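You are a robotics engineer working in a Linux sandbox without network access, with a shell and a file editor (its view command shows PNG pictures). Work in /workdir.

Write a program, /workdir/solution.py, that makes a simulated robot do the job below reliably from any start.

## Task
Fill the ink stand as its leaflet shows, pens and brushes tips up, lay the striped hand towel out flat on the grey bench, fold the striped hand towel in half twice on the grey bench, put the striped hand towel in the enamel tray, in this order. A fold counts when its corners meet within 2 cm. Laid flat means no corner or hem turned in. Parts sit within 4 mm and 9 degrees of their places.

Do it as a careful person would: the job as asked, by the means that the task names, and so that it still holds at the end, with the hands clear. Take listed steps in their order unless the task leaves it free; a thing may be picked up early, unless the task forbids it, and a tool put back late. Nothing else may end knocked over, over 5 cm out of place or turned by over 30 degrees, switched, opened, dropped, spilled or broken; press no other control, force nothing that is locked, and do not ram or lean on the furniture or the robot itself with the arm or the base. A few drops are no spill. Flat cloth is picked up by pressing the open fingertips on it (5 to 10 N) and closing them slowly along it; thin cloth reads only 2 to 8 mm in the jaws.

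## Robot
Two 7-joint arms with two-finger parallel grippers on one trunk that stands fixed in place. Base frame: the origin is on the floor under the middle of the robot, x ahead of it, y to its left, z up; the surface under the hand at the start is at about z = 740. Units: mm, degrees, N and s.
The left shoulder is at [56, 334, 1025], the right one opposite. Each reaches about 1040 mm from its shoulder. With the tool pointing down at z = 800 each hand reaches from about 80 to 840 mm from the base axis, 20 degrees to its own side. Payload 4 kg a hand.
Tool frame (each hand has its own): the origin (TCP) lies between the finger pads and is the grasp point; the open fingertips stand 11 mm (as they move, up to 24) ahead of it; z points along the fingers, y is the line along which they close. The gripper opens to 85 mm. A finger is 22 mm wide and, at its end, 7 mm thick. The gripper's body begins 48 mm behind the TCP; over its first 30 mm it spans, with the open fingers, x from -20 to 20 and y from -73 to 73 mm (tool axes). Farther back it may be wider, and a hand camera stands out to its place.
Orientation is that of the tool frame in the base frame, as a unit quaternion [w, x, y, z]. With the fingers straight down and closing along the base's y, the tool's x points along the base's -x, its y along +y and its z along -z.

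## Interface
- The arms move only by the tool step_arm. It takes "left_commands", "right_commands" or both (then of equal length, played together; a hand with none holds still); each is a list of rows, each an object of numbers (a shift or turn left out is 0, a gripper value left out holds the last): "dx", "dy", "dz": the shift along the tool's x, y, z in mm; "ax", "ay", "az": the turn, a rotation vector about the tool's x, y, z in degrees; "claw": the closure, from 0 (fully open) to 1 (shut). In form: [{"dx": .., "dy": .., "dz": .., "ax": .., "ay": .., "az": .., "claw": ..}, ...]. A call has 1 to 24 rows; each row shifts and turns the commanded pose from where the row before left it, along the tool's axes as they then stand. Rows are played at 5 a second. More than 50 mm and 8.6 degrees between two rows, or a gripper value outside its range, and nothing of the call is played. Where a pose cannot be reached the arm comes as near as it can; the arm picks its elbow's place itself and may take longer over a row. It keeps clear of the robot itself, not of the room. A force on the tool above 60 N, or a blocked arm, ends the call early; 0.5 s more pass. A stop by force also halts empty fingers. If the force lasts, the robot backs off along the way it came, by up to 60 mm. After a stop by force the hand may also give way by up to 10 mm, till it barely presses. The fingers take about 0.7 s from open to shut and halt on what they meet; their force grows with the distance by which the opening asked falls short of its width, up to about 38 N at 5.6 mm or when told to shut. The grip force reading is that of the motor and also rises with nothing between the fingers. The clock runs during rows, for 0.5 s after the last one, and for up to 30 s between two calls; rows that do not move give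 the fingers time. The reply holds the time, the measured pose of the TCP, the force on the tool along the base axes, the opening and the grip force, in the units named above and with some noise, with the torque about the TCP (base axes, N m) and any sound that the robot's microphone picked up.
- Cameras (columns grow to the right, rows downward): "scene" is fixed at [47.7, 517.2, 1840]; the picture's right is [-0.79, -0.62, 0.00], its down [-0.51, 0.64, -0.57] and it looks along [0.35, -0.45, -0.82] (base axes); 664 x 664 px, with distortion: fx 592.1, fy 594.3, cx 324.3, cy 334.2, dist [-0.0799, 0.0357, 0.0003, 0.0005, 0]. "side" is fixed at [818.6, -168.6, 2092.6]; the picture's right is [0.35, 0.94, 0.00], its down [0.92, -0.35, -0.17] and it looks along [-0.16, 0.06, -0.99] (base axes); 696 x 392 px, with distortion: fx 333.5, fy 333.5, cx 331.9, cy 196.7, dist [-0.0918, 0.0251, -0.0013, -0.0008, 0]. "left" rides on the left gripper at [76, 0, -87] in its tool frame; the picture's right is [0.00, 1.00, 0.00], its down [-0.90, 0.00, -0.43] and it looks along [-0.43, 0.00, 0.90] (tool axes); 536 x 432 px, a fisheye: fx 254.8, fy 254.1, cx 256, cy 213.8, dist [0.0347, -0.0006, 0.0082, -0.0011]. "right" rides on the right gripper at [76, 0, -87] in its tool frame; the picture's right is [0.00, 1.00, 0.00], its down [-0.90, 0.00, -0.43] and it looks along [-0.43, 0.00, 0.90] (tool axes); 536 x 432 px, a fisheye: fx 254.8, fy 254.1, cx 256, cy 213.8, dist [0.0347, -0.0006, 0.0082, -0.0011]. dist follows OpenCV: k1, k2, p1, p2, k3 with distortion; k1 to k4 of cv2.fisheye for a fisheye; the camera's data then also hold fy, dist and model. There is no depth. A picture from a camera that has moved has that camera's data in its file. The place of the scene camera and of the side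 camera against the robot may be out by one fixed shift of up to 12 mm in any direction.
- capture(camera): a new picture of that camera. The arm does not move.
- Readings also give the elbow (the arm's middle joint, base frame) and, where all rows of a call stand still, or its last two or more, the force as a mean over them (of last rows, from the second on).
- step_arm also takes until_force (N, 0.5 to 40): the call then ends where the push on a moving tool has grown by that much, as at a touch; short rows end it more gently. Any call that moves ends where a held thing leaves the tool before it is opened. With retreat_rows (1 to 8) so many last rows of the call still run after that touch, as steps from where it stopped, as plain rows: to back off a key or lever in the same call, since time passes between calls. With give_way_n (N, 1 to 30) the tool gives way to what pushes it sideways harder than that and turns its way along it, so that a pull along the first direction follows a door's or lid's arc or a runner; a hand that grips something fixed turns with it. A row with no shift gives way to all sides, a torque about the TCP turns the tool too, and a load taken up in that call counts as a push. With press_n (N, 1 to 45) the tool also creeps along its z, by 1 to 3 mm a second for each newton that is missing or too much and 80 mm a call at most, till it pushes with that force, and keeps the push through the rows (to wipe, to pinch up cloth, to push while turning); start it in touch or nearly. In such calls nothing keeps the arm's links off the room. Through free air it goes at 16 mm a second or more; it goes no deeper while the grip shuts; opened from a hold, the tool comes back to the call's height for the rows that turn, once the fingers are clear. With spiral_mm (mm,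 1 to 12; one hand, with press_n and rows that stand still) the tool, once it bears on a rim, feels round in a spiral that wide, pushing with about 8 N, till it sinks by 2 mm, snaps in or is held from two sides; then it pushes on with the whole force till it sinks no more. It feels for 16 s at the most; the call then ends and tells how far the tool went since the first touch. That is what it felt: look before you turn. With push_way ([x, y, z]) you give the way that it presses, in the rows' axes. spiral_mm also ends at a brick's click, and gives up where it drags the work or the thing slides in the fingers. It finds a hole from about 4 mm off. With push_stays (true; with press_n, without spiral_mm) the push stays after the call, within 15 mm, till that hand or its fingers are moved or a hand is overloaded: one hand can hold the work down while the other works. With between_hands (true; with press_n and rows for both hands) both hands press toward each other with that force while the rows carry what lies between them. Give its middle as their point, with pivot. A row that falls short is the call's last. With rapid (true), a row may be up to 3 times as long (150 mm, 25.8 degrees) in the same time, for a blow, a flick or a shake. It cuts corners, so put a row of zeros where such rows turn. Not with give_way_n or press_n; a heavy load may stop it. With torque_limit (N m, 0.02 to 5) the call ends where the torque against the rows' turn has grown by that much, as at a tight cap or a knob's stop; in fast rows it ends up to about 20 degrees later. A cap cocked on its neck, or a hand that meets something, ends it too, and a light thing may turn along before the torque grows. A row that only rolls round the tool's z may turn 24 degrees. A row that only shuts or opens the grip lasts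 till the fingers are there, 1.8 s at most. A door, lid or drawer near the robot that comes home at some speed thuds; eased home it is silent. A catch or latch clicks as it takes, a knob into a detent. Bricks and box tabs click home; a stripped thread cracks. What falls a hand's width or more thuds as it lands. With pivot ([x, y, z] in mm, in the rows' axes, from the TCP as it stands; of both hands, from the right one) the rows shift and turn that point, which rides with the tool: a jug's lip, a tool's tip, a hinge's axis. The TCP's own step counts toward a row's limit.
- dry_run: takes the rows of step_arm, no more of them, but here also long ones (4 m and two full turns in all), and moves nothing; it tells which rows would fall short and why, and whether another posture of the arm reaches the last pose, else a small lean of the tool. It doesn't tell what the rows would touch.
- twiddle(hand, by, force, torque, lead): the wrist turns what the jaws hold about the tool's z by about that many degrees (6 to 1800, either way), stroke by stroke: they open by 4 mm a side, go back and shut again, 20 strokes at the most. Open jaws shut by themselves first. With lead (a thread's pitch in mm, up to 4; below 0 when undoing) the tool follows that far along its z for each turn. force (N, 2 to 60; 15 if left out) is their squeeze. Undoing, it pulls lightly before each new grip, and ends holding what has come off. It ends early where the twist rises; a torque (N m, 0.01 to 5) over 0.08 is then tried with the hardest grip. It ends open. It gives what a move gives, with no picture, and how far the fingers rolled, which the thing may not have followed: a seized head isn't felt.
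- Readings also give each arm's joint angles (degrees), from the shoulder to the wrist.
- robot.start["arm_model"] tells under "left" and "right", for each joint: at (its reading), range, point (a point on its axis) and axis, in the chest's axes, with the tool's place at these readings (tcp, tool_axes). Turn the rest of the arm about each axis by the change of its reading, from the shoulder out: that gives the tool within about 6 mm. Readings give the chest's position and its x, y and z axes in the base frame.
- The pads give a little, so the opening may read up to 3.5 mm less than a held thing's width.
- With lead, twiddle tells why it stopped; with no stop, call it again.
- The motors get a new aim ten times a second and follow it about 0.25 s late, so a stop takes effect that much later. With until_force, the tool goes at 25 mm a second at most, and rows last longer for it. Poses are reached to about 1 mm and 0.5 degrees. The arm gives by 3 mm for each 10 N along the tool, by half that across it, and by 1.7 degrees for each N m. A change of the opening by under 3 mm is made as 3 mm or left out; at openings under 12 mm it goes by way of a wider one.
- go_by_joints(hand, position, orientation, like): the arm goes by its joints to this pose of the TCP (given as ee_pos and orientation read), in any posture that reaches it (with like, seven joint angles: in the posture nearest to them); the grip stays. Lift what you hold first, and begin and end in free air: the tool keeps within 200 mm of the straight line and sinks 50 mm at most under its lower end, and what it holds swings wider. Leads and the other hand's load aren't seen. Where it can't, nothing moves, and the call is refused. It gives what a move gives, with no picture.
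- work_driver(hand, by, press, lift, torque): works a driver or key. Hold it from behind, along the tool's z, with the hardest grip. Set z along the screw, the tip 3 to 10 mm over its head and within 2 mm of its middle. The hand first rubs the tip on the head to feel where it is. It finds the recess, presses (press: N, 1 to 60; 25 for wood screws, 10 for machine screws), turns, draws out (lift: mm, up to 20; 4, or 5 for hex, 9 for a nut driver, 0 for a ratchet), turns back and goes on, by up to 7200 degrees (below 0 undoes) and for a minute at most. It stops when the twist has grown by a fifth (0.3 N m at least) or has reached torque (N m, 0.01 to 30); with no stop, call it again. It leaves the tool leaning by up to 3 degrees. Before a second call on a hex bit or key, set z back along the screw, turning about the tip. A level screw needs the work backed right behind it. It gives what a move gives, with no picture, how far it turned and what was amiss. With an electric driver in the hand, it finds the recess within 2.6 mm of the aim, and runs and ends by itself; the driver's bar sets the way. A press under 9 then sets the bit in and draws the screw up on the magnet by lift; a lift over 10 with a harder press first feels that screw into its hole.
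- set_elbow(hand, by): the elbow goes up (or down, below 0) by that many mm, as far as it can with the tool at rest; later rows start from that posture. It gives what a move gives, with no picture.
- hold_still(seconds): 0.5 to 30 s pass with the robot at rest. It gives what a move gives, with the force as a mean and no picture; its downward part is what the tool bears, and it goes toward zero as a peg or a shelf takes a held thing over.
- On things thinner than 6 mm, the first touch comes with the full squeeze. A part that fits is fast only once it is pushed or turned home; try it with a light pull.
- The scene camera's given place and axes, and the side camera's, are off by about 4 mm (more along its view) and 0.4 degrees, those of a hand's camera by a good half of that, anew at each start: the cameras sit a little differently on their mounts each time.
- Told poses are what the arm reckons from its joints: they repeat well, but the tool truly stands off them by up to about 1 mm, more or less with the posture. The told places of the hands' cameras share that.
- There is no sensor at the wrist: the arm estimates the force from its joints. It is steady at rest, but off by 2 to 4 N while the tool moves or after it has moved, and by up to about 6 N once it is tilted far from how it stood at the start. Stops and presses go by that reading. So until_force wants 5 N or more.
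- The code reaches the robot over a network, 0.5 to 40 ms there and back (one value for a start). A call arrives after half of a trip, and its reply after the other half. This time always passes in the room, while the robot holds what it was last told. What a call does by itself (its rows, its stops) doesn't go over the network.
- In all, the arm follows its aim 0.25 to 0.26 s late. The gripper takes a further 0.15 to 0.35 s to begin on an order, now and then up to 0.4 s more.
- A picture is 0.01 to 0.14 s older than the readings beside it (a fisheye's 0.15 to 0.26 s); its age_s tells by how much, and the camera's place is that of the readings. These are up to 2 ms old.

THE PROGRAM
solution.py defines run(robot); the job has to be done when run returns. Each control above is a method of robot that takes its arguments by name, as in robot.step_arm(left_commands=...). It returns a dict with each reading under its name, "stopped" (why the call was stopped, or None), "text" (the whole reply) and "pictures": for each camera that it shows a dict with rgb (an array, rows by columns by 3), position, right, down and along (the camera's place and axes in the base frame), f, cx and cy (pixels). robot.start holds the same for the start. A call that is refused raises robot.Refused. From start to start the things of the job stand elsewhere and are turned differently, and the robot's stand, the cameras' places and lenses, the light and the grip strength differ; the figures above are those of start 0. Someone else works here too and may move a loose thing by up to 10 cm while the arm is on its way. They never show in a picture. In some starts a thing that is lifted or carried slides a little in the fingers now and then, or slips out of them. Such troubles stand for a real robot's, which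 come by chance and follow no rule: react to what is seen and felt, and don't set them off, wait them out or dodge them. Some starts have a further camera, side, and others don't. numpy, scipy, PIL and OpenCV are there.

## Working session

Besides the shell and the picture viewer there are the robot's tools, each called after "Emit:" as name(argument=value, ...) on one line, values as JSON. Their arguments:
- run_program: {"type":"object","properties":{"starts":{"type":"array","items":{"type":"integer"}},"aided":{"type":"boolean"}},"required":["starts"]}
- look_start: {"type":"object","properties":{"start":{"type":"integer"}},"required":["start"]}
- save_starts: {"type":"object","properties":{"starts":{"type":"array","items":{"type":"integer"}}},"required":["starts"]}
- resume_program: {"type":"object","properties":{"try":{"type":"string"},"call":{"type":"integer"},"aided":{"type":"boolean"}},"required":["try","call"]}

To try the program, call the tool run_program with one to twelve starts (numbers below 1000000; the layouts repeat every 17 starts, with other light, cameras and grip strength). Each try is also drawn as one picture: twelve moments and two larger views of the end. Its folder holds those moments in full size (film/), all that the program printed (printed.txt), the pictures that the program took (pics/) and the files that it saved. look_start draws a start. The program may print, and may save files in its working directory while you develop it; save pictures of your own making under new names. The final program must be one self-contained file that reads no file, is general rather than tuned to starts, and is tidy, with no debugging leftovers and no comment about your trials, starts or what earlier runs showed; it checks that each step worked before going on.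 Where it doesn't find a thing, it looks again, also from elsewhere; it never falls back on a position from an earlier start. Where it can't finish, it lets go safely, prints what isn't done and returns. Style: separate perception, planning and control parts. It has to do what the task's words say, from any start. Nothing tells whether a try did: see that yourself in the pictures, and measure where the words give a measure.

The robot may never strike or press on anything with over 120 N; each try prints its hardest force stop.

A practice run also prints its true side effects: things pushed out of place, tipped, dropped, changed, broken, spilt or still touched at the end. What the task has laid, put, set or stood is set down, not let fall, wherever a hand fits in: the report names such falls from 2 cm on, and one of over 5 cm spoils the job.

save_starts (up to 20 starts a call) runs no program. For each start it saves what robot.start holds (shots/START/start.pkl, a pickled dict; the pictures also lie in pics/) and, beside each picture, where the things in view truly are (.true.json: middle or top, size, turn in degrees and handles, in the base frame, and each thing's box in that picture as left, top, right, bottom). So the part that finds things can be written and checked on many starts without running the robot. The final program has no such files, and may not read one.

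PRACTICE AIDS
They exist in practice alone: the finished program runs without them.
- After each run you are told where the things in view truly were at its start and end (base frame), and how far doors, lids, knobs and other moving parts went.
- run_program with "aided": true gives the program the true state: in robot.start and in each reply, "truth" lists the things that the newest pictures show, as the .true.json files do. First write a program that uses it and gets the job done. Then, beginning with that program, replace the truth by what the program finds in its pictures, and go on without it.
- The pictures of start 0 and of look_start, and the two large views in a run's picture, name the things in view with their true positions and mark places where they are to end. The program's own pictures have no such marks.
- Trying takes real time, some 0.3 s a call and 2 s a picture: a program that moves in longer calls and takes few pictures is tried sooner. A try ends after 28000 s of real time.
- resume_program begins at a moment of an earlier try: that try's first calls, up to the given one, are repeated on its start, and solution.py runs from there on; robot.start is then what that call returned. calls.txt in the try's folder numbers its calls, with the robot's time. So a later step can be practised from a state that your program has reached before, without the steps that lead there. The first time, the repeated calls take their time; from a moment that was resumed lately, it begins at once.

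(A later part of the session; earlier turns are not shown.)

```bash
cd /workdir; cat src/e3_towel.py; cat src/e4_job.py
```

```text
class TowelWork:
    """Looking at the towel and taking hold of it, for the three steps that handle it."""

    def __init__(self, worker):
        self.worker, self.hands = worker, worker.hands
        self.holds, self.misses = {}, 0
        worker.survey()
        self.settle()

    @property
    def scene(self):
        return self.worker.scene

    def settle(self):
        """Choose where the towel is to lie, from the latest survey."""
        self.solid = Relief(self.scene, towel=False)
        self.place = flat_place(self.solid, self.scene)
        self.edge = level_frame((self.scene.front, self.place.point[1]), BENCH_Z, 0.0)

    def find(self):
        """The towel and its free corners. Where it does not show, the whole bench is looked over again."""
        for aside in (0.0, 45.0, -45.0, 0.0):
            middle = self.scene.towel_middle()
            if middle is not None:
                cloth, corners = self.inspect("right", middle if distance(middle, self.place.point) > 70.0 else self.place.point[:2])
                if cloth.area > 0.15 * TOWEL_LENGTH * TOWEL_WIDTH:
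                    return cloth, corners
            if self.scene.tray is not None:
                self.fetch_from_tray()
            self.worker.survey(aside)
            self.settle()
        raise Unfinished("the towel was not found on the bench")

    def look_down(self, point):
        return self.worker.look_down("right", point, 345.0, Relief(self.scene), facing=0.0, tilts=(8.0, 20.0)) or self.worker.look("right")

    def look_in_tray(self):
        middle = self.scene.tray.point
        return Cloth(self.look_down(middle), self.scene, middle[:2], TRAY_FLOOR + 8.0, tray=True)

    def fetch_from_tray(self):
        """If the towel lies in the tray, lift it back onto the bench."""
        def route(hold):
            return [hold.tool.shifted(UP * 150.0), *raise_route(hold, self.place, hold.tool)]

        cloth, tray = self.look_in_tray(), self.scene.tray
        spots = cloth.plan.xy[cloth.stripes() & cloth.plan.inside(footprint(tray, TRAY_SIZE - 90.0))]
        if len(spots) > 200:
            holds = self.plain_holds("right", spots[np.linalg.norm(spots - spots.mean(0), axis=1).argmin()])
            if holds and self.take(holds, route):
                self.carry(route)
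            self.give_up_holds()

    def inspect(self, hand, middle):
        """The towel and its free corners, from two looks."""
        cloths = []
        if not self.holds:
            self.worker.make_way_for(hand, Relief(self.scene))
        for aside in (70.0, -20.0):
            pose = viewpoint(hand, self.solid, middle + [0.0, aside * SIDE[hand]], 345.0, 0.0, tilts=(8.0, 20.0))
            if pose is not None:
                self.worker.reach(hand, pose, Relief(self.scene), opening=85.0)
            cloths.append(Cloth(self.worker.look(hand), self.scene, middle))
        corners = [seen_twice(first, second, corner) for first, second in zip(cloths, cloths[::-1]) for corner in first.corners()]
        corners.sort(key=lambda corner: -corner.score)
        corners = [corner for index, corner in enumerate(corners) if all(distance(corner.point, other.point) > 15.0 for other in corners[:index])]
        self.scene.towel_seen(cloths[-1])
        note("inspect", hand, cloths[-1], corners)
        return cloths[-1], corners

    def easiest(self, holds, route_for):
        """Of several holds for one hand, the one that strains the arm least on the route to come."""
        def strain(hold):
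            path = path_through(hold.hand, [hold.tool, hold.tool, *route_for(hold)])
            return max(-2.0, self.hands.arms[hold.hand].best_posture(self.hands.joints(hold.hand), path, self.solid.wall)[1])

        return min(holds, key=strain) if len(holds) > 1 else holds[0]

    def choose(self, choices, route_for):
        """The easiest hold at the first place that has any; where pinches keep missing, at the next places in turn."""
        choices = [holds for holds in choices if holds]
        return self.easiest(choices[self.misses // 2 % len(choices)], route_for) if choices else None

    def corner_holds(self, hand, corner):
        return corner_holds(hand, corner, self.solid, self.scene, other_way=self.misses % 2 == 1)

    def plain_holds(self, hand, point):
        return plain_holds(hand, point, self.solid, self.scene)

    def holding(self, hand):
        return hand in self.holds and self.worker.has_cloth(hand)

    def take(self, holds, route_for):
        """Pinch the towel with one hand or both; tell whether all have hold."""
        hands, relief = self.hands, Relief(self.scene)
        if len(holds) == 1 and not self.holds:
            self.worker.make_way_for(holds[0].hand, relief)
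        for hold in sorted(holds, key=lambda hold: hold.hand != "right"):
            above = hold.tool.shifted(UP * (35.0 if hold.corner else 75.0))
            if not self.worker.reach(hold.hand, above, relief, opening=hold.opening, then=[hold.tool, *route_for(hold)]):
                self.misses += 2
                return False
        held = self.worker.pinch({hold.hand: hold.tool for hold in holds}, holds[0].opening, {hold.hand: hold.shift for hold in holds}, holds[0].layered)
        self.holds.update({hold.hand: hold for hold in holds})
        self.misses = 0 if held else self.misses + 1
        note("took", {hold.hand: (hands.opening(hold.hand), hold.corner and (hold.corner.free, kind_of(hold.corner)[1] * SIDE[hold.hand])) for hold in holds})
        return held

    def carry(self, route_for, step=25.0, **options):
        """Take every holding hand along its route; tell whether they all got there with the towel."""
        stopped = self.hands.follow({hand: route_for(hold) for hand, hold in self.holds.items()}, step=step, **options)
        self.scene.towel_moved(self.place)
        return stopped is None and all(map(self.holding, self.holds))

    def shake(self, swing):
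        """Loosen the folds of the hanging towel."""
        aim = dict(self.hands.aim)
        return self.carry(lambda hold: [aim[hold.hand].shifted(np.multiply(swing, share)) for share in (1, -1, 1, -1, 1, -1, 0, 0)], 140.0, rapid=True)

    def let_go(self, *hands):
        if hands:
            self.hands.stay(hands, 2, opening=30.0)
            self.hands.follow({hand: [self.hands.aim[hand].shifted(UP * 60.0 - self.hands.aim[hand].axes[:, 2] * 30.0)] for hand in hands}, step=25.0)
        for hand in hands:
            del self.holds[hand]

    def spread_ridge(self, hands, opening):
        if hands:
            self.worker.unpinch(hands, opening)
        for hand in hands:
            del self.holds[hand]

    def give_up_holds(self):
        """Whatever still hangs from the hands is first laid in the middle of its place."""
        hands, place = self.hands, self.place
        for _ in range(3):
            self.let_go(*[hand for hand in self.holds if not self.holding(hand)])
            tips = [tip_of(hands.aim[hand]) for hand in self.holds]
            if all(tip[2] < BENCH_Z + 42.0 and tip[0] > self.scene.front + 10.0 for tip in tips):
                break
            if len(tips) == 2:
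                span = distance(*tips) - 15.0
                self.carry(lambda hold: [*diagonal_route(hold, place, span, True), hold.pose(place, 100.0, span / 2, 20.0)])
                continue
            self.worker.make_way_for(next(iter(self.holds)), Relief(self.scene))
            drawn_out = tips[0][2] < BENCH_Z + 70.0 and tips[0][0] > self.scene.front + 30.0
            self.carry(lambda hold: ([] if drawn_out else raise_route(hold, place, hands.aim[hold.hand]) + draw_route(hold, place))
                       + [hold.pose(place, 20.0, 150.0, 18.0, (10.0, 0.0))])
        self.let_go(*self.holds)


class Spreader:
    """The second step: find the two corners of a long hem, let the towel hang from them and lay it out."""

    def __init__(self, work):
        self.work, self.hands = work, work.hands

    def run(self):
        """The frame of the towel once it lies flat on the bench."""
        work, tried, laid_anew, pair = self.work, [], 0, None
        for _ in range(36):
            cloth, corners = work.find()
            frame, found = open_frame(cloth, corners)
            note("open", frame, list(found), frame and cloth.shear(frame))
            if frame is not None:
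                flat = lies_flat(cloth, frame, found, 16.0 if laid_anew < 2 else 26.0)
                if self.touch_up(cloth, frame, found, flat, tried):
                    continue
                if flat:
                    return frame
                corners = hem_to_lay_anew(cloth, frame, found, better=laid_anew % 3 == (2 if cloth.area > 0.93 * TOWEL_LENGTH * TOWEL_WIDTH else 0))
                laid_anew += 1
            tried = []
            pair = self.long_pair(corners, 160.0) if frame is not None or pair is None else None
            if pair is None:
                pair = self.work_from_one_corner(cloth, corners)
                work.give_up_holds()
            if pair is not None and work.take(pair, self.spread_route):
                span = self.stretch()
                if span is not None and not self.lay_over_edge(span):
                    self.lay_drawn_out(span)
            work.give_up_holds()
        raise Unfinished("the towel is not laid out flat")

    def touch_up(self, cloth, frame, found, flat, tried):
        """Do one thing that the open towel needs and that is not yet among those `tried`; tell whether there was any."""
        work = self.work
        outline, wanted = (footprint(each, (TOWEL_WIDTH, TOWEL_LENGTH)) for each in (frame, work.place))
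        off = np.linalg.norm(outline - wanted, axis=1).max()
        if tried.count("slide") < 3 and off < 170.0 and (outline[:, 0].min() < work.scene.front + 2.0 or off > (45.0 if flat else 25.0)):
            tried.append("slide")
            self.slide(frame, work.place.shifted([3.0, 0.0, 0.0]))
        elif len(found) > 2 and abs(cloth.shear(frame)) > 0.6 and "square" not in tried:
            tried.append("square")
            self.pull_square(frame, cloth.shear(frame))
        else:
            return False
        return True

    def spread_route(self, hold):
        return [hang_pose(hold, self.work.place, LONG_SPAN), *edge_route(hold, self.work.edge, LONG_SPAN)]

    def long_pair(self, corners, least):
        """Holds for both hands on two corners at least so far apart, whose long hems point at each other."""
        work, pairs, corners = self.work, [], clear_corners(corners)
        for left in corners:
            for right in corners:
                across = left.point - right.point
                skew = max(angle_between(right.long, across), angle_between(left.long, -across))
                if left.striped != right.striped and least < np.linalg.norm(across) < TOWEL_LENGTH + 12.0 and across[1] > 0.5 * abs(across[0]) and skew < 60.0:
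                    pairs.append((0.01 * skew - left.score - right.score, left, right))
        for _, left, right in sorted(pairs, key=lambda pair: pair[0]):
            holds = [work.corner_holds(hand, corner) for hand, corner in zip(HANDS, (left, right))]
            if all(holds):
                pair = [work.easiest(choices, self.spread_route) for choices in holds]
                if hands_apart(pair[0].tool, pair[1].tool) > 35.0:
                    return pair
        return None

    def work_from_one_corner(self, cloth, corners):
        """The right hand keeps one corner while the left tries others. Drawn out, the towel ends in a corner;
        stretched between those two and laid down, it shows the other two. If a whole long hem shows, return holds on that."""
        work, place = self.work, self.work.place

        def route(hold):
            return raise_route(hold, place, hold.tool) + draw_route(hold, place) + self.spread_route(hold)

        choices = [work.corner_holds("right", corner) for corner in sorted(clear_corners(corners), key=lambda corner: -corner_merit(corner))]
        anchor = work.choose(choices + [work.plain_holds("right", point) for point in cloth.tips()], route)
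        if anchor is None or not work.take([anchor], route) or not self.draw_out() or self.hands.opening("right") > 4.5:
            return None
        diagonal_end, laid_out = None, False
        for _ in range(4):
            cloth, corners = work.inspect("left", place.point[:2])
            pair = self.long_pair(corners, TOWEL_LENGTH - 25.0) if laid_out else None
            second = self.second_hold(anchor, diagonal_end, cloth, corners)
            if pair is not None or second is None:
                return pair
            if not work.take([second], self.spread_route):
                work.let_go(*work.holds.keys() & {"left"})
                continue
            span = self.stretch()
            if span is None or self.lay_over_edge(span):
                break
            laid_out = span > LONG_SPAN - 55.0
            if laid_out and (not self.lay_drawn_out(span) or span < LONG_SPAN + 35.0):
                break
            diagonal_end = tip_of(self.hands.aim["left"]) if laid_out else None
            work.let_go("left")
            if not laid_out and not self.draw_out():
                break
        return None

    def draw_out(self):
        """Let the towel hang from the right hand, shake it and trail it out on the bench; tell whether the hand still has it."""
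        work = self.work
        work.worker.make_way_for("right", Relief(work.scene))
        return (work.carry(lambda hold: raise_route(hold, work.place, self.hands.aim["right"]), 30.0) and work.shake([0.0, 45.0, 40.0])
                and work.carry(lambda hold: draw_route(hold, work.place), 30.0))

    def second_hold(self, anchor, diagonal_end, cloth, corners):
        """A hold for the left hand on the other corner of the held hem, or else on the far end of the towel."""
        work, held = self.work, self.hands.aim["right"]
        corners, tips = second_places(anchor.corner, tip_of(held), diagonal_end, corners, cloth.tips())
        choices = [work.corner_holds("left", corner) for corner in corners] + [work.plain_holds("left", point) for point in tips]
        return work.choose([[hold for hold in holds if hands_apart(hold.tool, held) > 35.0] for holds in choices], self.spread_route)

    def stretch(self):
        """Lift the towel, pull it taut and shake it; the span between the hands, or None."""
        work, hands, place = self.work, self.hands, self.work.place
        span = np.clip(distance(hands.aim["left"].point, hands.aim["right"].point) - 25.0, 235.0, 370.0)
        if not work.carry(lambda hold: [hang_pose(hold, place, span)]):
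            return None
        hands.rest()
        work.carry(lambda hold: [hang_pose(hold, place, 435.0)], 5.0, until_force=6.0)
        span = distance(tip_of(hands.pose("left")), tip_of(hands.pose("right"))) - 6.0
        note("stretched", span)
        if all(map(work.holding, HANDS)) and work.carry(lambda hold: [hang_pose(hold, place, span - 35.0)]) and work.shake([50.0, 0.0, 35.0]):
            note("shaken")
            return span
        return None

    def lay_over_edge(self, span):
        """If the hands hold a long hem, lay the towel out; tell whether they did.

        A pinched hem stays turned in. Let go over the bench's edge it falls open; the towel is slid back later.
        """
        work = self.work
        if not -55.0 < span - LONG_SPAN < 35.0 or not work.carry(lambda hold: edge_route(hold, work.edge, span)[:-1]):
            return False
        if not self.trails_open() or not work.carry(lambda hold: edge_route(hold, work.edge, span)[-1:]):
            return False
        self.hands.stay(HANDS, 4, opening=34.0)
        self.hands.follow({hand: [self.hands.aim[hand].shifted(UP * 50.0)] for hand in HANDS}, step=20.0)
        work.holds.clear()
        note("released")
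        return True

    def lay_drawn_out(self, span):
        """Lay down what the hands hold so that the other corners show, the one next to the right hand's on top."""
        work, corner = self.work, self.work.holds["right"].corner
        away = corner is None or kind_of(corner)[1] < 0
        return work.carry(lambda hold: [hang_pose(hold, work.place, span - 10.0), *diagonal_route(hold, work.place, span, away)])

    def trails_open(self):
        """Whether the whole lower hem trails far behind the hands, so that the towel will stay on the bench when let go."""
        for hand in HANDS:
            tip = tip_of(self.hands.aim[hand])[:2]
            cloth = Cloth(self.work.worker.look(hand), self.work.scene, tip + [60.0, -100.0 * SIDE[hand]])
            note("trail", hand, cloth, cloth.trail(tip, SIDE[hand]) >= 124.0, [int(cloth.trail(tip, SIDE[hand]))])
            if cloth.trail(tip, SIDE[hand]) < 124.0:
                return False
        return True

    def drag(self, moves):
        """Press the closed fingertips of both hands on the towel and move each from a start to a goal."""
        work, hands = self.work, self.hands
        poses = {hand: sliding_poses(hand, *moves[hand], facing_and_lean(hand, hands.aim[hand].axes)[0], work.solid) for hand in HANDS}
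        for hand in HANDS[::-1]:
            if poses[hand] is None or not work.worker.reach(hand, poses[hand][0].shifted(UP * 25.0), work.solid, opening=0.0, then=poses[hand]):
                return
        hands.follow({hand: poses[hand][:1] for hand in HANDS}, until_force=8.0)
        hands.stay(HANDS, 4, press_n=6.0)
        hands.follow({hand: [hands.aim[hand].shifted(end.point - start.point)] for hand, (start, end) in poses.items()}, step=10.0, press_n=6.0)
        hands.follow({hand: [hands.aim[hand].shifted(UP * 40.0)] for hand in HANDS}, step=20.0)
        hands.forget_press(HANDS)
        note("slid")

    def slide(self, frame, goal):
        """Draw the open towel by its far corners from one frame to another."""
        self.drag({hand: [corner_of(each, 1, SIDE[hand]).inside(48.0, 45.0) for each in (frame, goal)] for hand in HANDS})

    def pull_square(self, frame, shear):
        """Draw the ends of the shorter diagonal apart: the halves of a sheared towel would miss each other."""
        ends = {hand: corner_of(frame, -np.sign(shear) * SIDE[hand], SIDE[hand]).inside(40.0, 30.0) for hand in HANDS}
        pull = 4.0 + 3.6 * min(abs(shear), 4.0)
        self.drag({hand: [end, end + unit(end - frame.point[:2]) * pull] for hand, end in ends.items()})


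class Folder:
    """The last two steps. A fold is made by lifting the towel at its middle line and laying it down again."""

    def __init__(self, work):
        self.work, self.hands = work, work.hands

    def run(self, flat):
        """Tell whether the towel lies in the tray, folded twice."""
        solid = self.work.solid
        crease, span = level_frame(flat.point, BENCH_Z, flat.yaw + 90.0), TOWEL_WIDTH - 2 * HEM_OFFSET
        half = self.fold(crease, crease_holds(crease, span, False, solid), span, TOWEL_LENGTH / 2, 63.0)
        if half is None or not half.measures((TOWEL_WIDTH, TOWEL_LENGTH / 2), (15.0, 12.0)):
            return False
        crease, span = level_frame(half.frame.place([1.0, 0.0, 0.0]), BENCH_Z, half.frame.yaw + 90.0), half.depth - 2 * HEM_OFFSET
        packet = self.fold(crease, crease_holds(crease, span, True, solid), span, TOWEL_WIDTH / 2, 50.0)
        return packet is not None and packet.measures((TOWEL_LENGTH / 2, TOWEL_WIDTH / 2), (16.0, 17.0)) and self.put_in_tray(packet)

    def fold(self, crease, holds, span, depth, sink):
        """The hands turn the towel in the air, so that it ends with the new crease away from the robot. Return its outline, or None."""
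        work, edge = self.work, self.work.edge
        plan = best_drape([Drape(crease, edge.shifted([depth + ahead, 0.0, 0.0]), span - 2.0, depth - 14.0, lean, edge, sink)
                           for lean in (40.0, 34.0, 28.0, 22.0, 15.0) for ahead in (6.0, -6.0)], holds, work.solid)
        note("fold plan", [hold.tilt for hold in holds], plan.lean, plan.end, plan.spare(holds, work.solid))
        if not self.take_ridge(holds, plan.route):
            return None
        if not any(work.carry(plan.lift_route, step) for step in (20.0, 8.0)) or not work.carry(plan.lay_route, 20.0):
            return None
        note("fold laid", plan.lean)
        self.hands.stay(HANDS, 2, opening=plan.OPENING)
        self.hands.follow({hand: plan.retreat(hold) for hand, hold in work.holds.items()}, step=15.0)
        work.holds.clear()
        return self.outline(plan.end.place([10.0 - depth / 2, 0.0, 0.0]))

    def take_ridge(self, holds, route_for):
        """A pinch that missed is made anew; if it keeps missing, the ridge is spread out again."""
        work, opening = self.work, holds[0].opening
        for _ in range(4):
            if work.take(holds, route_for):
                return True
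            if any(hold.hand not in work.holds for hold in holds):
                break
            holds = [hold for hold in holds if not work.holding(hold.hand)]
            work.spread_ridge([hold.hand for hold in holds], opening)
        work.spread_ridge(list(work.holds), opening)
        return False

    def outline(self, middle):
        """The folded towel as it lies about `middle`."""
        cloth = Cloth(self.work.look_down(middle), self.work.scene, middle[:2], BENCH_Z + 5.0)
        self.work.scene.towel_seen(cloth)
        folded = Folded.of(cloth)
        note("fold seen", cloth, folded and folded.frame, folded and folded.breadth, folded and folded.depth, folded and 100 * folded.filled)
        return folded

    def look_at_tray(self):
        """Update the tray's frame from a look at it, or else from a survey."""
        work = self.work
        for aside in (0.0, 45.0, -45.0):
            tray = work.scene.tray
            if tray is not None:
                tray = find_tray(Plan.around([work.look_down(tray.point)], tray.point, 250.0, BENCH_Z + 20.0, 2.0))
            if tray is not None:
                work.scene.tray = tray
                return
            work.worker.survey(aside)
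        if work.scene.tray is None:
            raise Unfinished("the enamel tray was not found")

    def put_in_tray(self, packet):
        """The folded towel is pinched at one end and drawn into the tray."""
        work = self.work
        self.look_at_tray()
        tray, start = work.scene.tray, leading_end(packet)
        hold = Hold("right", trailing_pose(start, 0.0, 12.0), RIDGE_OPENING, np.zeros(2), layered=True)
        route = tray_route(start, tray)
        if not self.take_ridge([hold], lambda _: route) or not work.carry(lambda _: route, 15.0):
            return False
        note("fold dragged")
        work.spread_ridge(["right"], RIDGE_OPENING)
        work.scene.towel = None
        cloth = work.look_in_tray()
        note("fold seen", cloth, "in tray", tray, lies_in_tray(cloth, tray))
        return lies_in_tray(cloth, tray)


def put_towel_away(worker):
    """Lay the towel out, fold it and put it in the tray. After a fold that went wrong it is laid out anew."""
    work = TowelWork(worker)
    for _ in range(5):
        if Folder(work).run(Spreader(work).run()):
            return
        note("again")
        work.give_up_holds()
    raise Unfinished("the towel does not lie folded in the tray")


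def run(robot):
    worker = Worker(robot)
    filler = StandFiller(worker)
    steps = [("fill the ink stand", filler.run),
             ("lay out the towel, fold it twice and put it in the tray", lambda: put_towel_away(worker)),
             ("see that the ink stand is still filled", filler.fill)]
    try:
        worker.survey()
        while steps:
            steps[0][1]()
            del steps[0]
    except (Unfinished, robot.Refused) as trouble:
        print(f"Stopped, {trouble}. Not done: " + "; ".join(name for name, _ in steps) + ".")
    worker.stand_back()
```

```bash
cd /workdir; cat src/d_hands.py; cat src/b4_towel.py; cat src/z_log.py | head -100; cat src/y4.py src/y6.py
```

```text
# --------------------------------------------------------------------------------------
# Control: the arms
# --------------------------------------------------------------------------------------

class Hands:
    """Plays paths of tool poses on the arms and keeps track of the commanded poses."""

    ROWS_PER_CALL = 24

    def __init__(self, robot):
        self.robot = robot
        self.reading = robot.start
        self.arms = {hand: Arm(robot.start, hand) for hand in HANDS}
        self.aim = {hand: self.pose(hand) for hand in HANDS}

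    def pose(self, hand):
        w, x, y, z = self.reading[hand + "_orientation"]
        return Pose(np.array(self.reading[hand + "_ee_pos"], float), Rotation.from_quat([x, y, z, w]).as_matrix())

    def joints(self, hand):
        return np.array(self.reading[hand + "_joint angles"], float)

    def opening(self, hand):
        return float(self.reading[hand + "_gripper_width"])

    def grip_force(self, hand):
        return float(self.reading[hand + "_grasp_force"])

    def picture(self, camera):
        return self.robot.capture(camera=camera)["pictures"][camera]

    def rest(self, seconds=0.5):
        self.reading = {**self.reading, **self.robot.hold_still(seconds=seconds)}

    def forget_press(self, hands):
        """After a press the commanded pose is not known; in free air it is the measured one."""
        for hand in hands:
            self.aim[hand] = Pose(self.pose(hand).point, self.aim[hand].axes)

    def swing(self, hand, goal, joints):
        """Go by the joints into a posture, in as many parts as keep each near a straight line; tell whether it got there."""
        arm, first = self.arms[hand], self.joints(hand)
        bulge = np.linalg.norm(arm.links((first + joints) / 2)[0].point - (self.aim[hand].point + goal.point) / 2)
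        parts = 1 + int(np.sqrt(bulge / 95.0))
        for part in range(1, parts + 1):
            like = first + (joints - first) * part / parts
            pose = goal if part == parts else arm.links(like)[0]
            x, y, z, w = Rotation.from_matrix(pose.axes).as_quat().tolist()
            try:
                reply = self.robot.go_by_joints(hand=hand, position=pose.point.tolist(), orientation=[w, x, y, z], like=like.tolist())
            except self.robot.Refused:
                return False
            self.reading = {**self.reading, **reply}
            self.aim[hand] = self.pose(hand)
            if reply["stopped"]:
                return False
        return True

    def play(self, paths, openings=None, **options):
        """Play one pose per row for each hand in `paths`; return why it stopped, or None."""
        length = len(next(iter(paths.values())))
        for first in range(0, length, self.ROWS_PER_CALL):
            commands = {}
            for hand, path in paths.items():
                rows = []
                for index in range(first, min(length, first + self.ROWS_PER_CALL)):
                    last, pose = self.aim[hand], path[index]
                    swing = Rotation.from_matrix(last.axes.T @ pose.axes).as_rotvec(degrees=True)
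                    row = dict(zip(("dx", "dy", "dz", "ax", "ay", "az"), map(float, [*last.local(pose.point), *swing])))
                    if openings is not None:
                        row["claw"] = float(np.clip(1.0 - openings[index] / 85.0, 0.0, 1.0))
                    rows.append(row)
                    self.aim[hand] = pose
                commands[hand + "_commands"] = rows
            self.reading = self.robot.step_arm(**commands, **options)
            stopped = self.reading["stopped"] or ("out of reach" if "out of reach" in self.reading["text"] else None)
            for hand in paths:
                if stopped:
                    self.aim[hand] = self.pose(hand)
                elif "press_n" in options:
                    self.aim[hand] = Pose(self.pose(hand).point, self.aim[hand].axes)
            if stopped:
                return stopped
        return None

    def follow(self, routes, step=45.0, opening=None, **options):
        """Go through waypoints in straight lines; the hands pass theirs at the same time."""
        paths = {hand: [] for hand in routes}
        last = dict(self.aim)
        for waypoints in zip(*routes.values()):
            goals = dict(zip(routes, waypoints))
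            rows = max(rows_needed(hand, last[hand], goals[hand], step) for hand in routes)
            for hand in routes:
                paths[hand] += line_of(hand, last[hand], goals[hand], rows)
            last.update(goals)
        length = len(next(iter(paths.values())))
        return self.play(paths, None if opening is None else [opening] * length, **options)

    def move(self, hand, *waypoints, **options):
        return self.follow({hand: waypoints}, **options)

    def stay(self, hands, rows, opening=None, **options):
        paths = {hand: [self.aim[hand]] * rows for hand in hands}
        return self.play(paths, None if opening is None else [opening] * rows, **options)



# --------------------------------------------------------------------------------------
# Perception: the towel
# --------------------------------------------------------------------------------------

TOWEL_LENGTH, TOWEL_WIDTH = 354.0, 256.0
STRIPE_PERIOD, STRIPE_WIDTH = 44.4, 8.0
CLOTH_Z = BENCH_Z + 1.5
SIDES = ((1, 1), (1, -1), (-1, 1), (-1, -1))


@dataclass
class Corner:
    """A corner of the towel with the ways of its two hems. Stripes run along the short hem; at one end one lies on it."""
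    point: np.ndarray
    long: np.ndarray
    short: np.ndarray
    striped: bool
    score: float
    height: float = 0.0
    free: float = 0.0

    def inside(self, along_long, along_short):
        return self.point + self.long * along_long + self.short * along_short


def grid(first, second):
    return np.stack(np.meshgrid(first, second), -1).reshape(-1, 2).astype(float)


class Cloth:
    """The towel as it shows in one view, seen from above at the level where it lies."""

    def __init__(self, view, scene, middle, level=CLOTH_Z, tray=False):
        self.view = view
        self.plan = plan = Plan([view], middle - [240.0, 330.0], middle + [240.0, 330.0], level, 1.0)
        light, red, blue = np.moveaxis(plan.tones, -1, 0)
        self.stripe = np.clip((blue - red - 0.08) / 0.3, 0.0, 1.0) * (red < 0.0) * (blue + red < 0.2)
        cream = np.maximum((red - blue - 0.03) / 0.08, (light - 0.06) / 0.14) * (red < 0.14) * (blue > -0.17) * (light > -0.7)
        self.cover = np.clip(np.maximum(cream, 2.0 * self.stripe), 0.0, 1.0)
        other = ~plan.seen | (plan.xy[..., 0] < scene.front - 14.0)
        if scene.tray is not None and not tray:
            other |= plan.inside(footprint(scene.tray, TRAY_SIZE + 16.0))
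        if scene.stand is not None:
            other |= plan.inside(footprint(scene.stand, STAND_SIZE + 2.0))
        other |= scene.resample(scene.behind, plan)
        cloth = opened(closed((self.cover > 0.5) & ~other, 3), 3)
        pieces = blobs(cloth & grown(cloth & (plan.xy[..., 0] > scene.front + 8.0), 23), 2500)
        self.mask = max(pieces, key=lambda piece: self.stripe[piece].sum(), default=np.zeros_like(other))
        self.mask = ndimage.binary_fill_holes(self.mask)
        self.cover = np.where(shrunk(self.mask, 3), 1.0, self.cover * grown(self.mask, 4)).astype(np.float32)
        self.hidden = grown(other, 2)
        self.at_edge = plan.area(self.mask & (plan.xy[..., 0] < scene.front + 9.0)) > 200.0

    @property
    def area(self):
        return self.plan.area(self.mask)

    def covered(self, points):
        """The share of these points that the towel covers, of those that are in view."""
        seen = self.plan.values(~self.hidden, points) > 0.5
        return float((self.plan.values(self.mask, points)[seen] > 0.5).sum() / max(1, seen.sum()))

    def stripes(self):
        return opened((self.stripe > 0.6) & self.mask, 1)

    def trail(self, tip, side):
        """How far from a hand at `tip` the stripes run on away from the robot: the least of those strips on its inner side that are in view."""
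        ahead, inward = ((self.plan.xy[self.stripes()] - tip) * [1.0, -side]).T
        strips = [middle for middle in (45.0, 90.0, 135.0) if self.plan.values(~self.hidden, tip + [130.0, -side * (middle + 20.0)]) > 0.5]
        return min(ahead[np.abs(inward - middle) < 26.0].max(initial=0.0) for middle in strips or [45.0])

    def outline(self):
        contours, _ = cv2.findContours(self.mask.astype(np.uint8), cv2.RETR_EXTERNAL, cv2.CHAIN_APPROX_NONE)
        return self.plan.points(max(contours, key=len)[:, 0]) if contours else np.zeros((0, 2))

    def stripe_heading(self):
        """The way the stripes run, from -90 to 90, and how well they agree on it, from 0 to 1."""
        along_x, along_y = np.gradient(cv2.GaussianBlur(self.stripe.astype(np.float32), (0, 0), 2.0))
        doubled = ((along_x + 1j * along_y) ** 2)[shrunk(self.mask, 8)]
        return wrap(np.degrees(np.angle(doubled.sum())) / 2 + 90.0, 180.0), abs(doubled.sum()) / (abs(doubled).sum() + 1e-9)

    def shear(self, frame):
        """By how many degrees the open towel's stripes stand off square to its long hems."""
        local = frame.local(np.c_[self.outline(), np.zeros(len(self.outline()))])
        hems = [local[(np.abs(local[:, 0] - side * TOWEL_WIDTH / 2) < 15.0) & (np.abs(local[:, 1]) < TOWEL_LENGTH / 2 - 25.0)] for side in (1, -1)]
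        slopes = [np.polyfit(hem[:, 1], hem[:, 0], 1)[0] for hem in hems if len(hem) > 200]
        return float(self.stripe_heading()[0] - frame.yaw + np.degrees(np.mean(slopes))) if slopes else 0.0

    def tips(self):
        """Points a little inside the ends that stick out farthest, and last the middle."""
        core = self.plan.xy[shrunk(self.mask, 13)]
        if len(core) == 0:
            return []
        middle, tips = core.mean(0), []
        ends = [core[np.argmax(core @ way(angle))] for angle in range(0, 360, 15)]
        for end in sorted(ends, key=lambda end: -distance(end, middle)):
            if all(distance(end, tip) > 50.0 for tip in tips):
                tips.append(end)
        return tips + [core[np.linalg.norm(core - middle, axis=1).argmin()]]

    def corner_scores(self, points, longs, shorts, striped):
        """How well bare bench, cloth and stripes lie around each of these would-be corners, from 0 to 1."""
        def mean(image, offsets):
            return self.plan.values(image, points[:, None] + offsets[:, :1] * longs[:, None] + offsets[:, 1:] * shorts[:, None]).mean(1)

        along, across = np.arange(2.0, 31.0, 4.0), np.arange(4.0, 27.0, 5.0)
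        first = 0.0 if striped else STRIPE_PERIOD - STRIPE_WIDTH
        bare = 1.0 - np.maximum(self.cover, 0.5 * self.hidden)
        score = mean(bare, grid(along, [-2.5, -6.0])) * mean(bare, grid([-2.5, -6.0], along))
        score *= mean(self.cover, grid(along, [2.0, 5.0])) * mean(self.cover, grid([2.0, 5.0], along))
        score *= 1.0 - mean(self.stripe, grid(np.arange(13.0 if striped else 4.0, 31.0, 3.0), across))
        return score * (0.35 + 0.65 * mean(self.stripe, grid([first + 2.5, first + 5.5], across)))

    def free_hem(self, corner):
        """How far from a corner its short hem runs along bare bench, with no other layer over it."""
        along = np.arange(6.0, 80.0, 2.0)
        first = 0.0 if corner.striped else STRIPE_PERIOD - STRIPE_WIDTH

        def most(image, offsets):
            return np.max([self.plan.values(image, corner.inside(offset, along[:, None])) for offset in offsets], 0)

        clear = (most(1.0 - self.cover, (-4.0, -8.0, -12.0)) > 0.5) & (most(self.stripe, first + np.arange(-6.0, 15.0, 3.0)) > 0.4)
        return float(along[np.argmin(np.r_[clear[:-1], False])])

    def best_corner(self, point, inward, reach, swing, kinds):
        """The likeliest corner near a point, with its bisector near the heading `inward`."""
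        best = None
        for step, turn_step in ((2.0, 5.0), (0.7, 1.7)):
            steps, angles = np.arange(-reach, reach + 0.1, step), inward + np.arange(-swing, swing + 0.1, turn_step)
            points = np.repeat(point + grid(steps, steps), len(angles), 0)
            angles = np.tile(angles, len(steps) ** 2)
            for striped, sense in kinds:
                longs, shorts = way(angles - 45.0 * sense).T, way(angles + 45.0 * sense).T
                scores = self.corner_scores(points, longs, shorts, striped)
                index = scores.argmax()
                if best is None or scores[index] > best.score:
                    best = Corner(points[index], longs[index], shorts[index], striped, float(scores[index]))
            point, inward, reach, swing, kinds = best.point, heading(best.long + best.short), 1.4, 3.4, [kind_of(best)]
        return best

    def corners(self, least=0.25):
        """The corners that lie free on the bench, the clearest first."""
        outline, found = self.outline(), []
        if len(outline) < 64:
            return found
        before, after = np.roll(outline, 16, 0) - outline, np.roll(outline, -16, 0) - outline
        bend = (before * after).sum(1) / (np.linalg.norm(before, axis=1) * np.linalg.norm(after, axis=1) + 1e-6)
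        convex = self.plan.values(self.mask, outline + (before + after) / 4) > 0.5
        for index in np.flatnonzero((bend > -0.62) & (bend == ndimage.maximum_filter1d(bend, 21, mode="wrap")) & convex):
            inward = heading(unit(before[index]) + unit(after[index]))
            corner = self.best_corner(outline[index] - way(inward), inward, 6.0, 20.0, [(striped, sense) for striped in (True, False) for sense in (1, -1)])
            if corner.score > least and all(distance(corner.point, other.point) > 12.0 for other in found):
                found.append(corner)
        return sorted(found, key=lambda corner: -corner.score)


def kind_of(corner):
    return corner.striped, int(np.sign(wrap(heading(corner.short) - heading(corner.long))))


def seen_twice(first, second, corner):
    """The corner where two views agree on it: one that stands off the bench shows at different places in them."""
    near, far = first.view.camera.point, second.view.camera.point
    best = None
    for height in np.arange(0.0, 56.0, 5.0):
        point = near + (at(corner.point, CLOTH_Z) - near) * (1.0 - height / (near[2] - CLOTH_Z))
        shown = far + (point - far) * (far[2] - CLOTH_Z) / (far[2] - point[2])
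        other = second.best_corner(shown[:2], heading(corner.long + corner.short), 2.0, 5.0, [kind_of(corner)])
        if best is None or other.score > best.score:
            best = other
    rays = np.array([near - at(corner.point, CLOTH_Z), far - at(best.point, CLOTH_Z)])
    slopes = rays[:, :2] / rays[:, 2:]
    height = float(np.clip((best.point - corner.point) @ (slopes[0] - slopes[1]) / (np.sum((slopes[0] - slopes[1]) ** 2) + 1e-4), 0.0, 60.0))
    point = corner.point + slopes[0] * height if height > 15.0 else (corner.point + best.point) / 2
    return Corner(point, corner.long, corner.short, corner.striped, (corner.score + best.score) / 2, height, first.free_hem(corner))


def corner_of(frame, x, y):
    """The corner of an open towel on the side x, y (each 1 or -1) of its frame, which has x along the stripes."""
    point = frame.place([x * TOWEL_WIDTH / 2, y * TOWEL_LENGTH / 2, 0.0])[:2]
    return Corner(point, -y * frame.axes[:2, 1], -x * frame.axes[:2, 0], False, 1.0, 0.0, 78.0)


def rough_frame(cloth):
    """The frame of a towel that lies mostly open, from its stripes and its outline; None if it does not."""
    if cloth.area < 0.45 * TOWEL_LENGTH * TOWEL_WIDTH:
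        return None
    yaw, agreement = cloth.stripe_heading()
    axes = turn_z(yaw)[:2, :2]
    low, high = np.percentile(cloth.plan.xy[cloth.mask] @ axes, (0.3, 99.7), axis=0)
    middle = axes @ [high[0] - TOWEL_WIDTH / 2 if cloth.at_edge else (low[0] + high[0]) / 2, (low[1] + high[1]) / 2]
    inside = grid(np.linspace(-0.48, 0.48, 20) * TOWEL_WIDTH, np.linspace(-0.48, 0.48, 28) * TOWEL_LENGTH)
    return level_frame(middle, BENCH_Z, yaw) if agreement > 0.85 and cloth.covered(middle + inside @ axes.T) > 0.86 else None


def open_frame(cloth, corners):
    """If the towel lies mostly open: its frame, and by their sides those of its corners that lie out."""
    rough, found = rough_frame(cloth), {}
    if rough is None:
        return None, found
    for side in SIDES:
        near = [corner for corner in corners if corner.score > 0.5 and distance(corner.point, corner_of(rough, *side).point) < 24.0]
        if near and angle_between(near[0].long, corner_of(rough, *side).long) < 25.0:
            found[side] = near[0]
    if len(found) < 2:
        return rough, {}
    points, sides = np.array([corner.point for corner in found.values()]), np.array(list(found))

    def misses(guess):
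        placed = guess[:2] + sides * [TOWEL_WIDTH / 2, TOWEL_LENGTH / 2] @ turn_z(guess[2])[:2, :2].T
        return np.r_[(placed - points).ravel(), guess[2] - rough.yaw]

    fit = least_squares(misses, [*rough.point[:2], rough.yaw], loss="soft_l1", f_scale=3.0)
    lengths = np.linalg.norm(fit.fun[:-1].reshape(-1, 2), axis=1)
    return level_frame(fit.x[:2], BENCH_Z, fit.x[2]), {side: corner for (side, corner), length in zip(found.items(), lengths) if length < 10.5}


def lies_flat(cloth, frame, found, curl):
    """Whether all corners lie out, none curled higher than `curl`, and the towel covers its frame up to the rim on all sides."""
    if len(found) < 4 or max(corner.height for corner in found.values()) > curl:
        return False
    along = np.linspace(-1.0, 1.0, 30)
    rims = [grid([side], along) for side in (1, -1)] + [grid(along, [side]) for side in (1, -1)]
    return all(cloth.covered(frame.point[:2] + rim * [TOWEL_WIDTH / 2 - 11.0, TOWEL_LENGTH / 2 - 11.0] @ frame.axes[:2, :2].T) > 0.9 for rim in rims)


@dataclass
class Folded:
    """The outline of the folded towel: a frame with x across its long side, its size, and how much of that it fills."""
    frame: Pose
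    breadth: float
    depth: float
    filled: float

    @classmethod
    def of(cls, cloth):
        if not cloth.mask.any():
            return None
        middle, angle, breadth, depth = cloth.plan.rectangle(cloth.mask)
        return cls(level_frame(middle, BENCH_Z, wrap(angle - 90.0, 180.0)), breadth, depth, cloth.area / (breadth * depth))

    def measures(self, size, spare):
        """Whether it has about this breadth and depth: layers that miss each other make it larger."""
        excess = np.array([self.breadth, self.depth]) - size
        return bool(((-10.0 < excess) & (excess < spare)).all() and self.filled > 0.86 and abs(self.frame.yaw) < 25.0)


def lies_in_tray(cloth, tray):
    """Whether the stripes show inside the tray alone, on a patch the size of the folded towel."""
    stripes = cloth.stripes()
    if cloth.plan.area(stripes) < 2.0 * STRIPE_WIDTH * TOWEL_WIDTH / 2:
        return False
    _, _, length, width = cloth.plan.rectangle(stripes)
    outside = stripes & ~cloth.plan.inside(footprint(tray, TRAY_SIZE))
    return bool(cloth.plan.area(outside) < 60.0 and length < 200.0 and width < 160.0)


def clear_corners(corners):
    return [corner for corner in corners if corner.score > 0.55 and corner.height < 16.0]


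def corner_merit(corner):
    """How sure a pinch there is to take this corner and nothing else."""
    return corner.score + min(corner.free, 50.0) / 100.0
import sys as _sys, os as _os, re as _re, pickle as _pickle, time as _time
np.set_printoptions(precision=1, suppress=True, linewidth=220)
_logf = open('log.txt', 'w', buffering=1)
_print = print
def log(*a): _print(*a, file=_logf)
try: RUN, START = [int(a) for a in _re.findall(r'\d+', _os.path.basename(_os.getcwd()))[:2]]
except Exception: RUN = START = 0
LIMIT = 700
class Spy:
    def __init__(s, robot):
        if 'arm_model' not in robot.start: robot.start.update({k: v for k, v in _pickle.load(open('/workdir/shots/%d/start.pkl' % (START % 17), 'rb')).items() if k in ('arm_model',)})
        s.r = robot; s.start = robot.start; s.Refused = robot.Refused; s.n = 0; s.T = {}; s.last = robot.start; s.note(robot.start); s.t0 = _time.time()
    def note(s, o):
        for t in o.get('truth') or []: s.T[t['name']] = t
    def step_arm(s, **k):
        if s.last['t'] - s.start['t'] > LIMIT: raise TimeoutError('limit')
        o = s.r.step_arm(**k); s.n += 1; s.note(o); s.last = o
        opt = {a: (np.round(np.asarray(b, float), 2).tolist()) for a, b in k.items() if not a.endswith('_commands')}
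        for h in HANDS:
            if h + '_commands' in k:
                ex = [l[:110] for l in o['text'].split('\n') if ('out of reach' in l or 'first touch' in l or 'sound' in l or 'short' in l or 'clear of' in l)]
                el = o[h + '_elbow']; s.wall = s.T['grey bench']['top'][1] - 590 if 'grey bench' in s.T else -9999
                if 'passed its' in (o['stopped'] or '') or 'block' in (o['stopped'] or ''): ex.append('STOP %s %s %s' % (np.array(o[h + '_joint angles']), el, o['stopped']))
                if el[2] < 1000 or el[1] < s.wall + 130: ex.append('ELBOW %s' % el)
                log('  #%d t%.0f %s' % (s.n, o['t'], h[0].upper()), len(k[h + '_commands']), np.array(o[h + '_ee_pos']), 'w%.1f g%.0f' % (o[h + '_gripper_width'], o[h + '_grasp_force']), 'F', np.array(o[h + '_wrist_force']), opt or '', (o['stopped'] or '')[8:90], *ex)
        return o
    def capture(s, camera):
        o = s.r.capture(camera=camera); s.n += 1; s.note(o)
        rec = {k: v for k, v in s.last.items() if k.endswith(('_pos', '_orientation', '_width', 'angles'))}
        rec['truth'] = o.get('truth'); rec['tag'] = _sys._getframe(3).f_code.co_name + '<' + _sys._getframe(4).f_code.co_name; W = getattr(s, 'worker', None)
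        if W and camera in HANDS: rec['mount'] = W.mount_error[camera]; rec['bench'] = W.bench_tone[camera]
        _pickle.dump(rec, open('cap%03d.pkl' % s.n, 'wb'))
        log('  #%d cap' % s.n, camera, rec['tag'], 'wall %.0f' % (_time.time() - s.t0))
        return o
    def __getattr__(s, n):
        f = getattr(s.r, n)
        def g(**k):
            try: o = f(**k)
            except s.Refused as e: log('* REFUSED', n, str(e)[:300]); raise
            s.n += 1; s.note(o); s.last = {**s.last, **o}
            if n != 'hold_still': log('  #%d t%.0f' % (s.n, o.get('t', 0)), n, k.get('hand'), np.array(k.get('like', [])), np.array(o.get('%s_joint angles' % k.get('hand'), [])), o.get('stopped'))
            return o
        return g

def note(what, *a):
    T = SPY.T; out = []; part = None
    if sys_caller() in ('TowelWork', 'Spreader', 'Folder'): return towel_note(what, *a)
    for x in a:
        if isinstance(x, Part): part = x; out.append(x.colour)
        elif isinstance(x, Pose):
            t = T.get(part.name if part else 'ink stand')
            c = x.place(UP * part.shape.height / 2) if part else x.point - UP * 13
            out.append('%s yaw %.1f tilt %.0f' % (c, x.yaw, tilt_of(x)))
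            if t: out.append('ERR %s %.1f' % (c - t['centre'], wrap(x.yaw - t['yaw'], 90)))
        elif isinstance(x, np.ndarray): out.append(np.array2string(x, precision=2))
        elif isinstance(x, float): out.append('%.2f' % x)
        else: out.append(x)
    if what == 'examine': out.append('c%.2f' % getattr(fit_part, 'miss', 0))
    if part and what in ('touch', 'spiral', 'seated', 'not seated', 'sight') and part.name in T and 'ink stand' in T:
        t, st = T[part.name], T['ink stand']; F = level_frame(st['centre'], SEAT_Z + part.shape.height / 2, st['yaw'] + 90)
        out.append('TRUE off %s yaw %d tilt %d stand %s %s' % (F.local(t['centre']) - at(part.seat, 0), t['yaw'] - st['yaw'], t['tilt'], st['centre'][:2], st['yaw']))
    log('*', what, *out)

def sys_caller(): return type(_sys._getframe(2).f_locals.get('self')).__name__
def towel_note(what, *a):
    t = SPY.T.get('striped hand towel', {}); c = np.array(t.get('own_corners', np.zeros((4, 3))), float); out = []
    for x in a:
        if isinstance(x, Cloth):
            out.append('area %.2f' % (x.area / TOWEL_LENGTH / TOWEL_WIDTH)); cl = x
        elif isinstance(x, list) and x and isinstance(x[0], Corner):
            for k in x[:5]:
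                d = np.linalg.norm(c[:, :2] - k.point, axis=1); i = d.argmin()
                if k.score > 0.4: out.append('%s%.2f h%.0f f%.0f %s' % ('S' if k.striped else 'C', k.score, k.height, k.free, 'c%d:%.0f' % (i, d[i]) if d[i] < 25 else 'FALSE'))
        elif isinstance(x, Pose): out.append('%s %.1f' % (x.point[:2], x.yaw))
        elif isinstance(x, float): out.append('%.1f' % x)
        elif what == 'open' and isinstance(x, list): out.append(' '.join(''.join('+' if q > 0 else '-' for q in k) for k in x))
        else: out.append(x)
    if what in ('inspect', 'fold seen', 'trail'):
        im = draw_cloth(cl, a[2] if what == 'inspect' else [], c); cv2.imwrite('i%03d.jpg' % SPY.n, im[..., ::-1])
    if what.startswith('fold'): out.append('meet %s' % np.array([np.linalg.norm(c[i] - c[j]) for i, j in ((0, 3), (1, 2), (0, 1), (2, 3), (0, 2), (1, 3))]).astype(int))
    if what in ('open', 'slid') or what == 'fold plan': out.append('diag %d' % (np.linalg.norm(c[0] - c[2]) - np.linalg.norm(c[1] - c[3])))
    if what.startswith('fold s') or what == 'fold dragged': out.append('y %s' % c[:, 1].astype(int))
    if what in ('released', 'slid') or what.startswith('fold'): out.append('x %s' % (c[:, 0] - SPY.worker.scene.front).astype(int))
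    if what == 'took':
        for h in a[0]:
            d = np.linalg.norm(c - tip_of(SPY.worker.hands.pose(h)), axis=1); out.append('%s->c%d:%.0f' % (h[0], d.argmin(), d.min()))
    log('*', '#%d t%.0f' % (SPY.n, SPY.last['t']), what, *out, '| open', t.get('lies_open'), 'top %.0f' % (t.get('top_z', 0) - 740), 'z', (c[:, 2] - 740).astype(int))
def draw_cloth(C, corners, truth):
    t = C.plan.tones; g = t[..., 0] - (t[..., 1] + t[..., 2]) / 3
    im = np.ascontiguousarray(np.uint8(np.clip(np.exp(np.stack([g + t[..., 1], g, g + t[..., 2]], -1)) * 125, 0, 255))); P = C.plan; q = lambda p: tuple(int(round(a)) for a in P.cells(p))
    for p in C.outline()[::3]: im[q(p)[1], q(p)[0]] = (255, 255, 0)
    corners = [c for c in corners if c.score > 0.4]
    for c in corners:
        col = (255, 0, 0) if c.striped else (0, 200, 0)
        cv2.line(im, q(c.point), q(c.point + c.long * 40), col, 1); cv2.line(im, q(c.point), q(c.point + c.short * 20), col, 1)
    for i, p in enumerate(truth): cv2.circle(im, q(C.view.on_level(C.view.project(np.array(p)), P.z)), 5, [(255, 0, 0), (0, 160, 0), (255, 0, 255), (0, 0, 0)][i], 2)
    im = np.ascontiguousarray(im[::-1, ::-1]); H, W = im.shape[:2]
    for c in corners: u, v = q(c.point); cv2.putText(im, '%d h%d' % (c.score * 100, c.height), (W - u + 5, H - v - 5), 0, 0.55, (255, 255, 0), 1)
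    im = np.ascontiguousarray(im[40:-40, 60:-60]); cv2.putText(im, '%d #%d' % (START, SPY.n), (5, 20), 0, 0.7, (255, 255, 255), 2)
    return im
LIMIT=520
def run(robot):
    global SPY
    SPY=robot=Spy(robot); W=robot.worker=Worker(robot)
    try:
        work=TowelWork(W); W.scene.seated=set(PARTS); work.settle(); log('* place',work.place.point,work.place.yaw,W.scene.front)
        for _ in range(3):
            flat=Spreader(work).run(); log('* FLAT')
            if Folder(work).run(flat): log('* DONE'); break
            log('* REDO'); work.give_up_holds()
    except Unfinished as e: log('* UNFINISHED',e)
    except TimeoutError: log('* LIMIT')
    except Exception:
        import traceback; log('* CRASH', traceback.format_exc())
LIMIT=1000
def run(robot):
    global SPY
    SPY=robot=Spy(robot); W=robot.worker=Worker(robot); filler=StandFiller(W); W.survey()
    for name,step in (('STAND',filler.run),('TOWEL',lambda:put_towel_away(W)),('CHECK',filler.fill),('PARK',W.stand_back)):
        try: step(); log('*',name,'DONE t%.0f'%SPY.last['t'])
        except Unfinished as e: log('*',name,'UNFINISHED',e)
        except TimeoutError: log('* LIMIT'); break
        except Exception:
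            import traceback; log('* CRASH', traceback.format_exc())
```

```bash
cd /workdir; cat k18.py; cat tw.sh; cat k20.py; python3 k20.py | head -60
```

```text
import glob,re,sys
for f in sorted(glob.glob('runs/0[4-9]*_*/log.txt')):
    L=[l.rstrip() for l in open(f,errors='ignore') if l.startswith('* #')]
    state=0
    for i,l in enumerate(L):
        if 'fold plan' in l:
            m=re.search(r'meet \[([^\]]*)\]',l)
            if not m: continue
            me=list(map(int,m.group(1).split()))
            if min(me)<40:
                took=[];seen=None
                for k in L[i+1:]:
                    if 'took' in k: took.append('/'.join(re.findall(r"\(([0-9.]+),",k)))
                    if 'fold seen' in k or 'fold plan' in k or 'inspect' in k:
                        m=re.search(r'meet \[([^\]]*)\]',k); seen=m and m.group(1).split(); break
                print(f[5:-8], 'pre',sorted(me)[:2], ' '.join(took), '->', seen and ' '.join(seen))
#!/bin/bash
# compact towel summary
grep -a '^\* #\|^\* [A-Z]\|^\* again' runs/$1/log.txt | grep -av 'shaken\|open None' | sed -e 's/^\* //' -e 's/ | open \([0-9.]*\) top \([0-9]*\)/ o\1 T\2/' -e 's/inspect \(.\)[a-z]* area [0-9.]*/in\1/' -e "s/[{}'()]//g" -e 's/, None//g' -e 's/  */ /g' -e 's/\[ /[/g' -e 's/FALSE/X/g' -e 's/ [CS]0\.4[0-9] h[0-9]* f[0-9]* [cX][0-9:]*//g' -e 's/\(took.*\) o[0-9.]* T.*/\1/' -e 's/\(stretched [0-9]*\).*/\1/' -e 's/\(trail .\)[a-z]* area [0-9.]*/\1/' -e 's/\(trail.*\) o[0-9.]* T.*/\1/' -e 's/\(open \[.*\) o[0-9.]* T.*/\1/' -e 's/\(fold plan.*\) meet.*/\1/' | cut -c1-${W:-170}
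import glob,re,sys
for f in sorted(glob.glob('runs/06[0-9]_*/log.txt')):
    L=[l.rstrip() for l in open(f,errors='ignore') if l.startswith('* #') or l.startswith('* FLAT')]
    out=[];hold={}
    for i,l in enumerate(L):
        if 'fold plan' in l: hold={'fold':1}
        if 'inspect' in l: hold.pop('fold',0)
        if 'fold' in hold: continue
        if ' took ' in l:
            w=dict(re.findall(r"'(\w)\w+': \(([0-9.]+),",l)); fr=dict(re.findall(r"'(\w)\w+': \([0-9.]+, (None|\([0-9.]+)",l))
            for h,c,d in re.findall(r'(\w)->c(\d):(\d+)',l):
                hold[h]=(int(c),int(d),float(w[h]),fr[h])
                tag='%s%s%s%s'%(h.upper(),c if int(d)<33 else '?', 's' if fr[h]!='None' and float(fr[h][1:])<46.5 else 'p' if fr[h]=='None' else '', '+' if float(w[h])>3.3 else '0' if float(w[h])<.5 else '')
                out.append(('| ' if h=='r' else '')+tag)
        if 'stretched' in l: out[-1]+=':%d'%float(l.split()[4])
        if 'trail' in l and 'False' in l: out[-1]+='x'
        if 'released' in l: out[-1]+='!!'
        if l.startswith('* FLAT'): out.append('FLAT')
    if any(':' in o for o in out): print(f[5:-8].replace('start',''),' '.join(out))
060_100 | R0s L1:323!! FLAT
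060_114 | R3 L2s:321x L2 | R0:422 | R0p+ | R2s L0p:404 L3:336!! L0 | R1:313!!
060_117 | R0s L?p:388 L1p:320x | R2p0 | R0p+ L2p0 L2p:418 L1p:292!! L1 | R0:334!!
060_12 | R3 L1:404 L2:334!! FLAT
060_15 | R0s L1:322!! FLAT
060_29 | R3 L1:407 L2:330!! FLAT
060_46 | R3 L1:430 | R1 L3:404 L0:339x | R3 L1:378 L2:335!! FLAT
060_63 | R3 L1:402 L2:324!! FLAT
060_66 | R0s L?p:330x | R3 L?0 L2:330!! FLAT
060_80 | R3 L2s:326!! FLAT
060_83 | R0s L1:318!! FLAT
060_97 | R3 L1:405 | R0 L1:334!! FLAT
```

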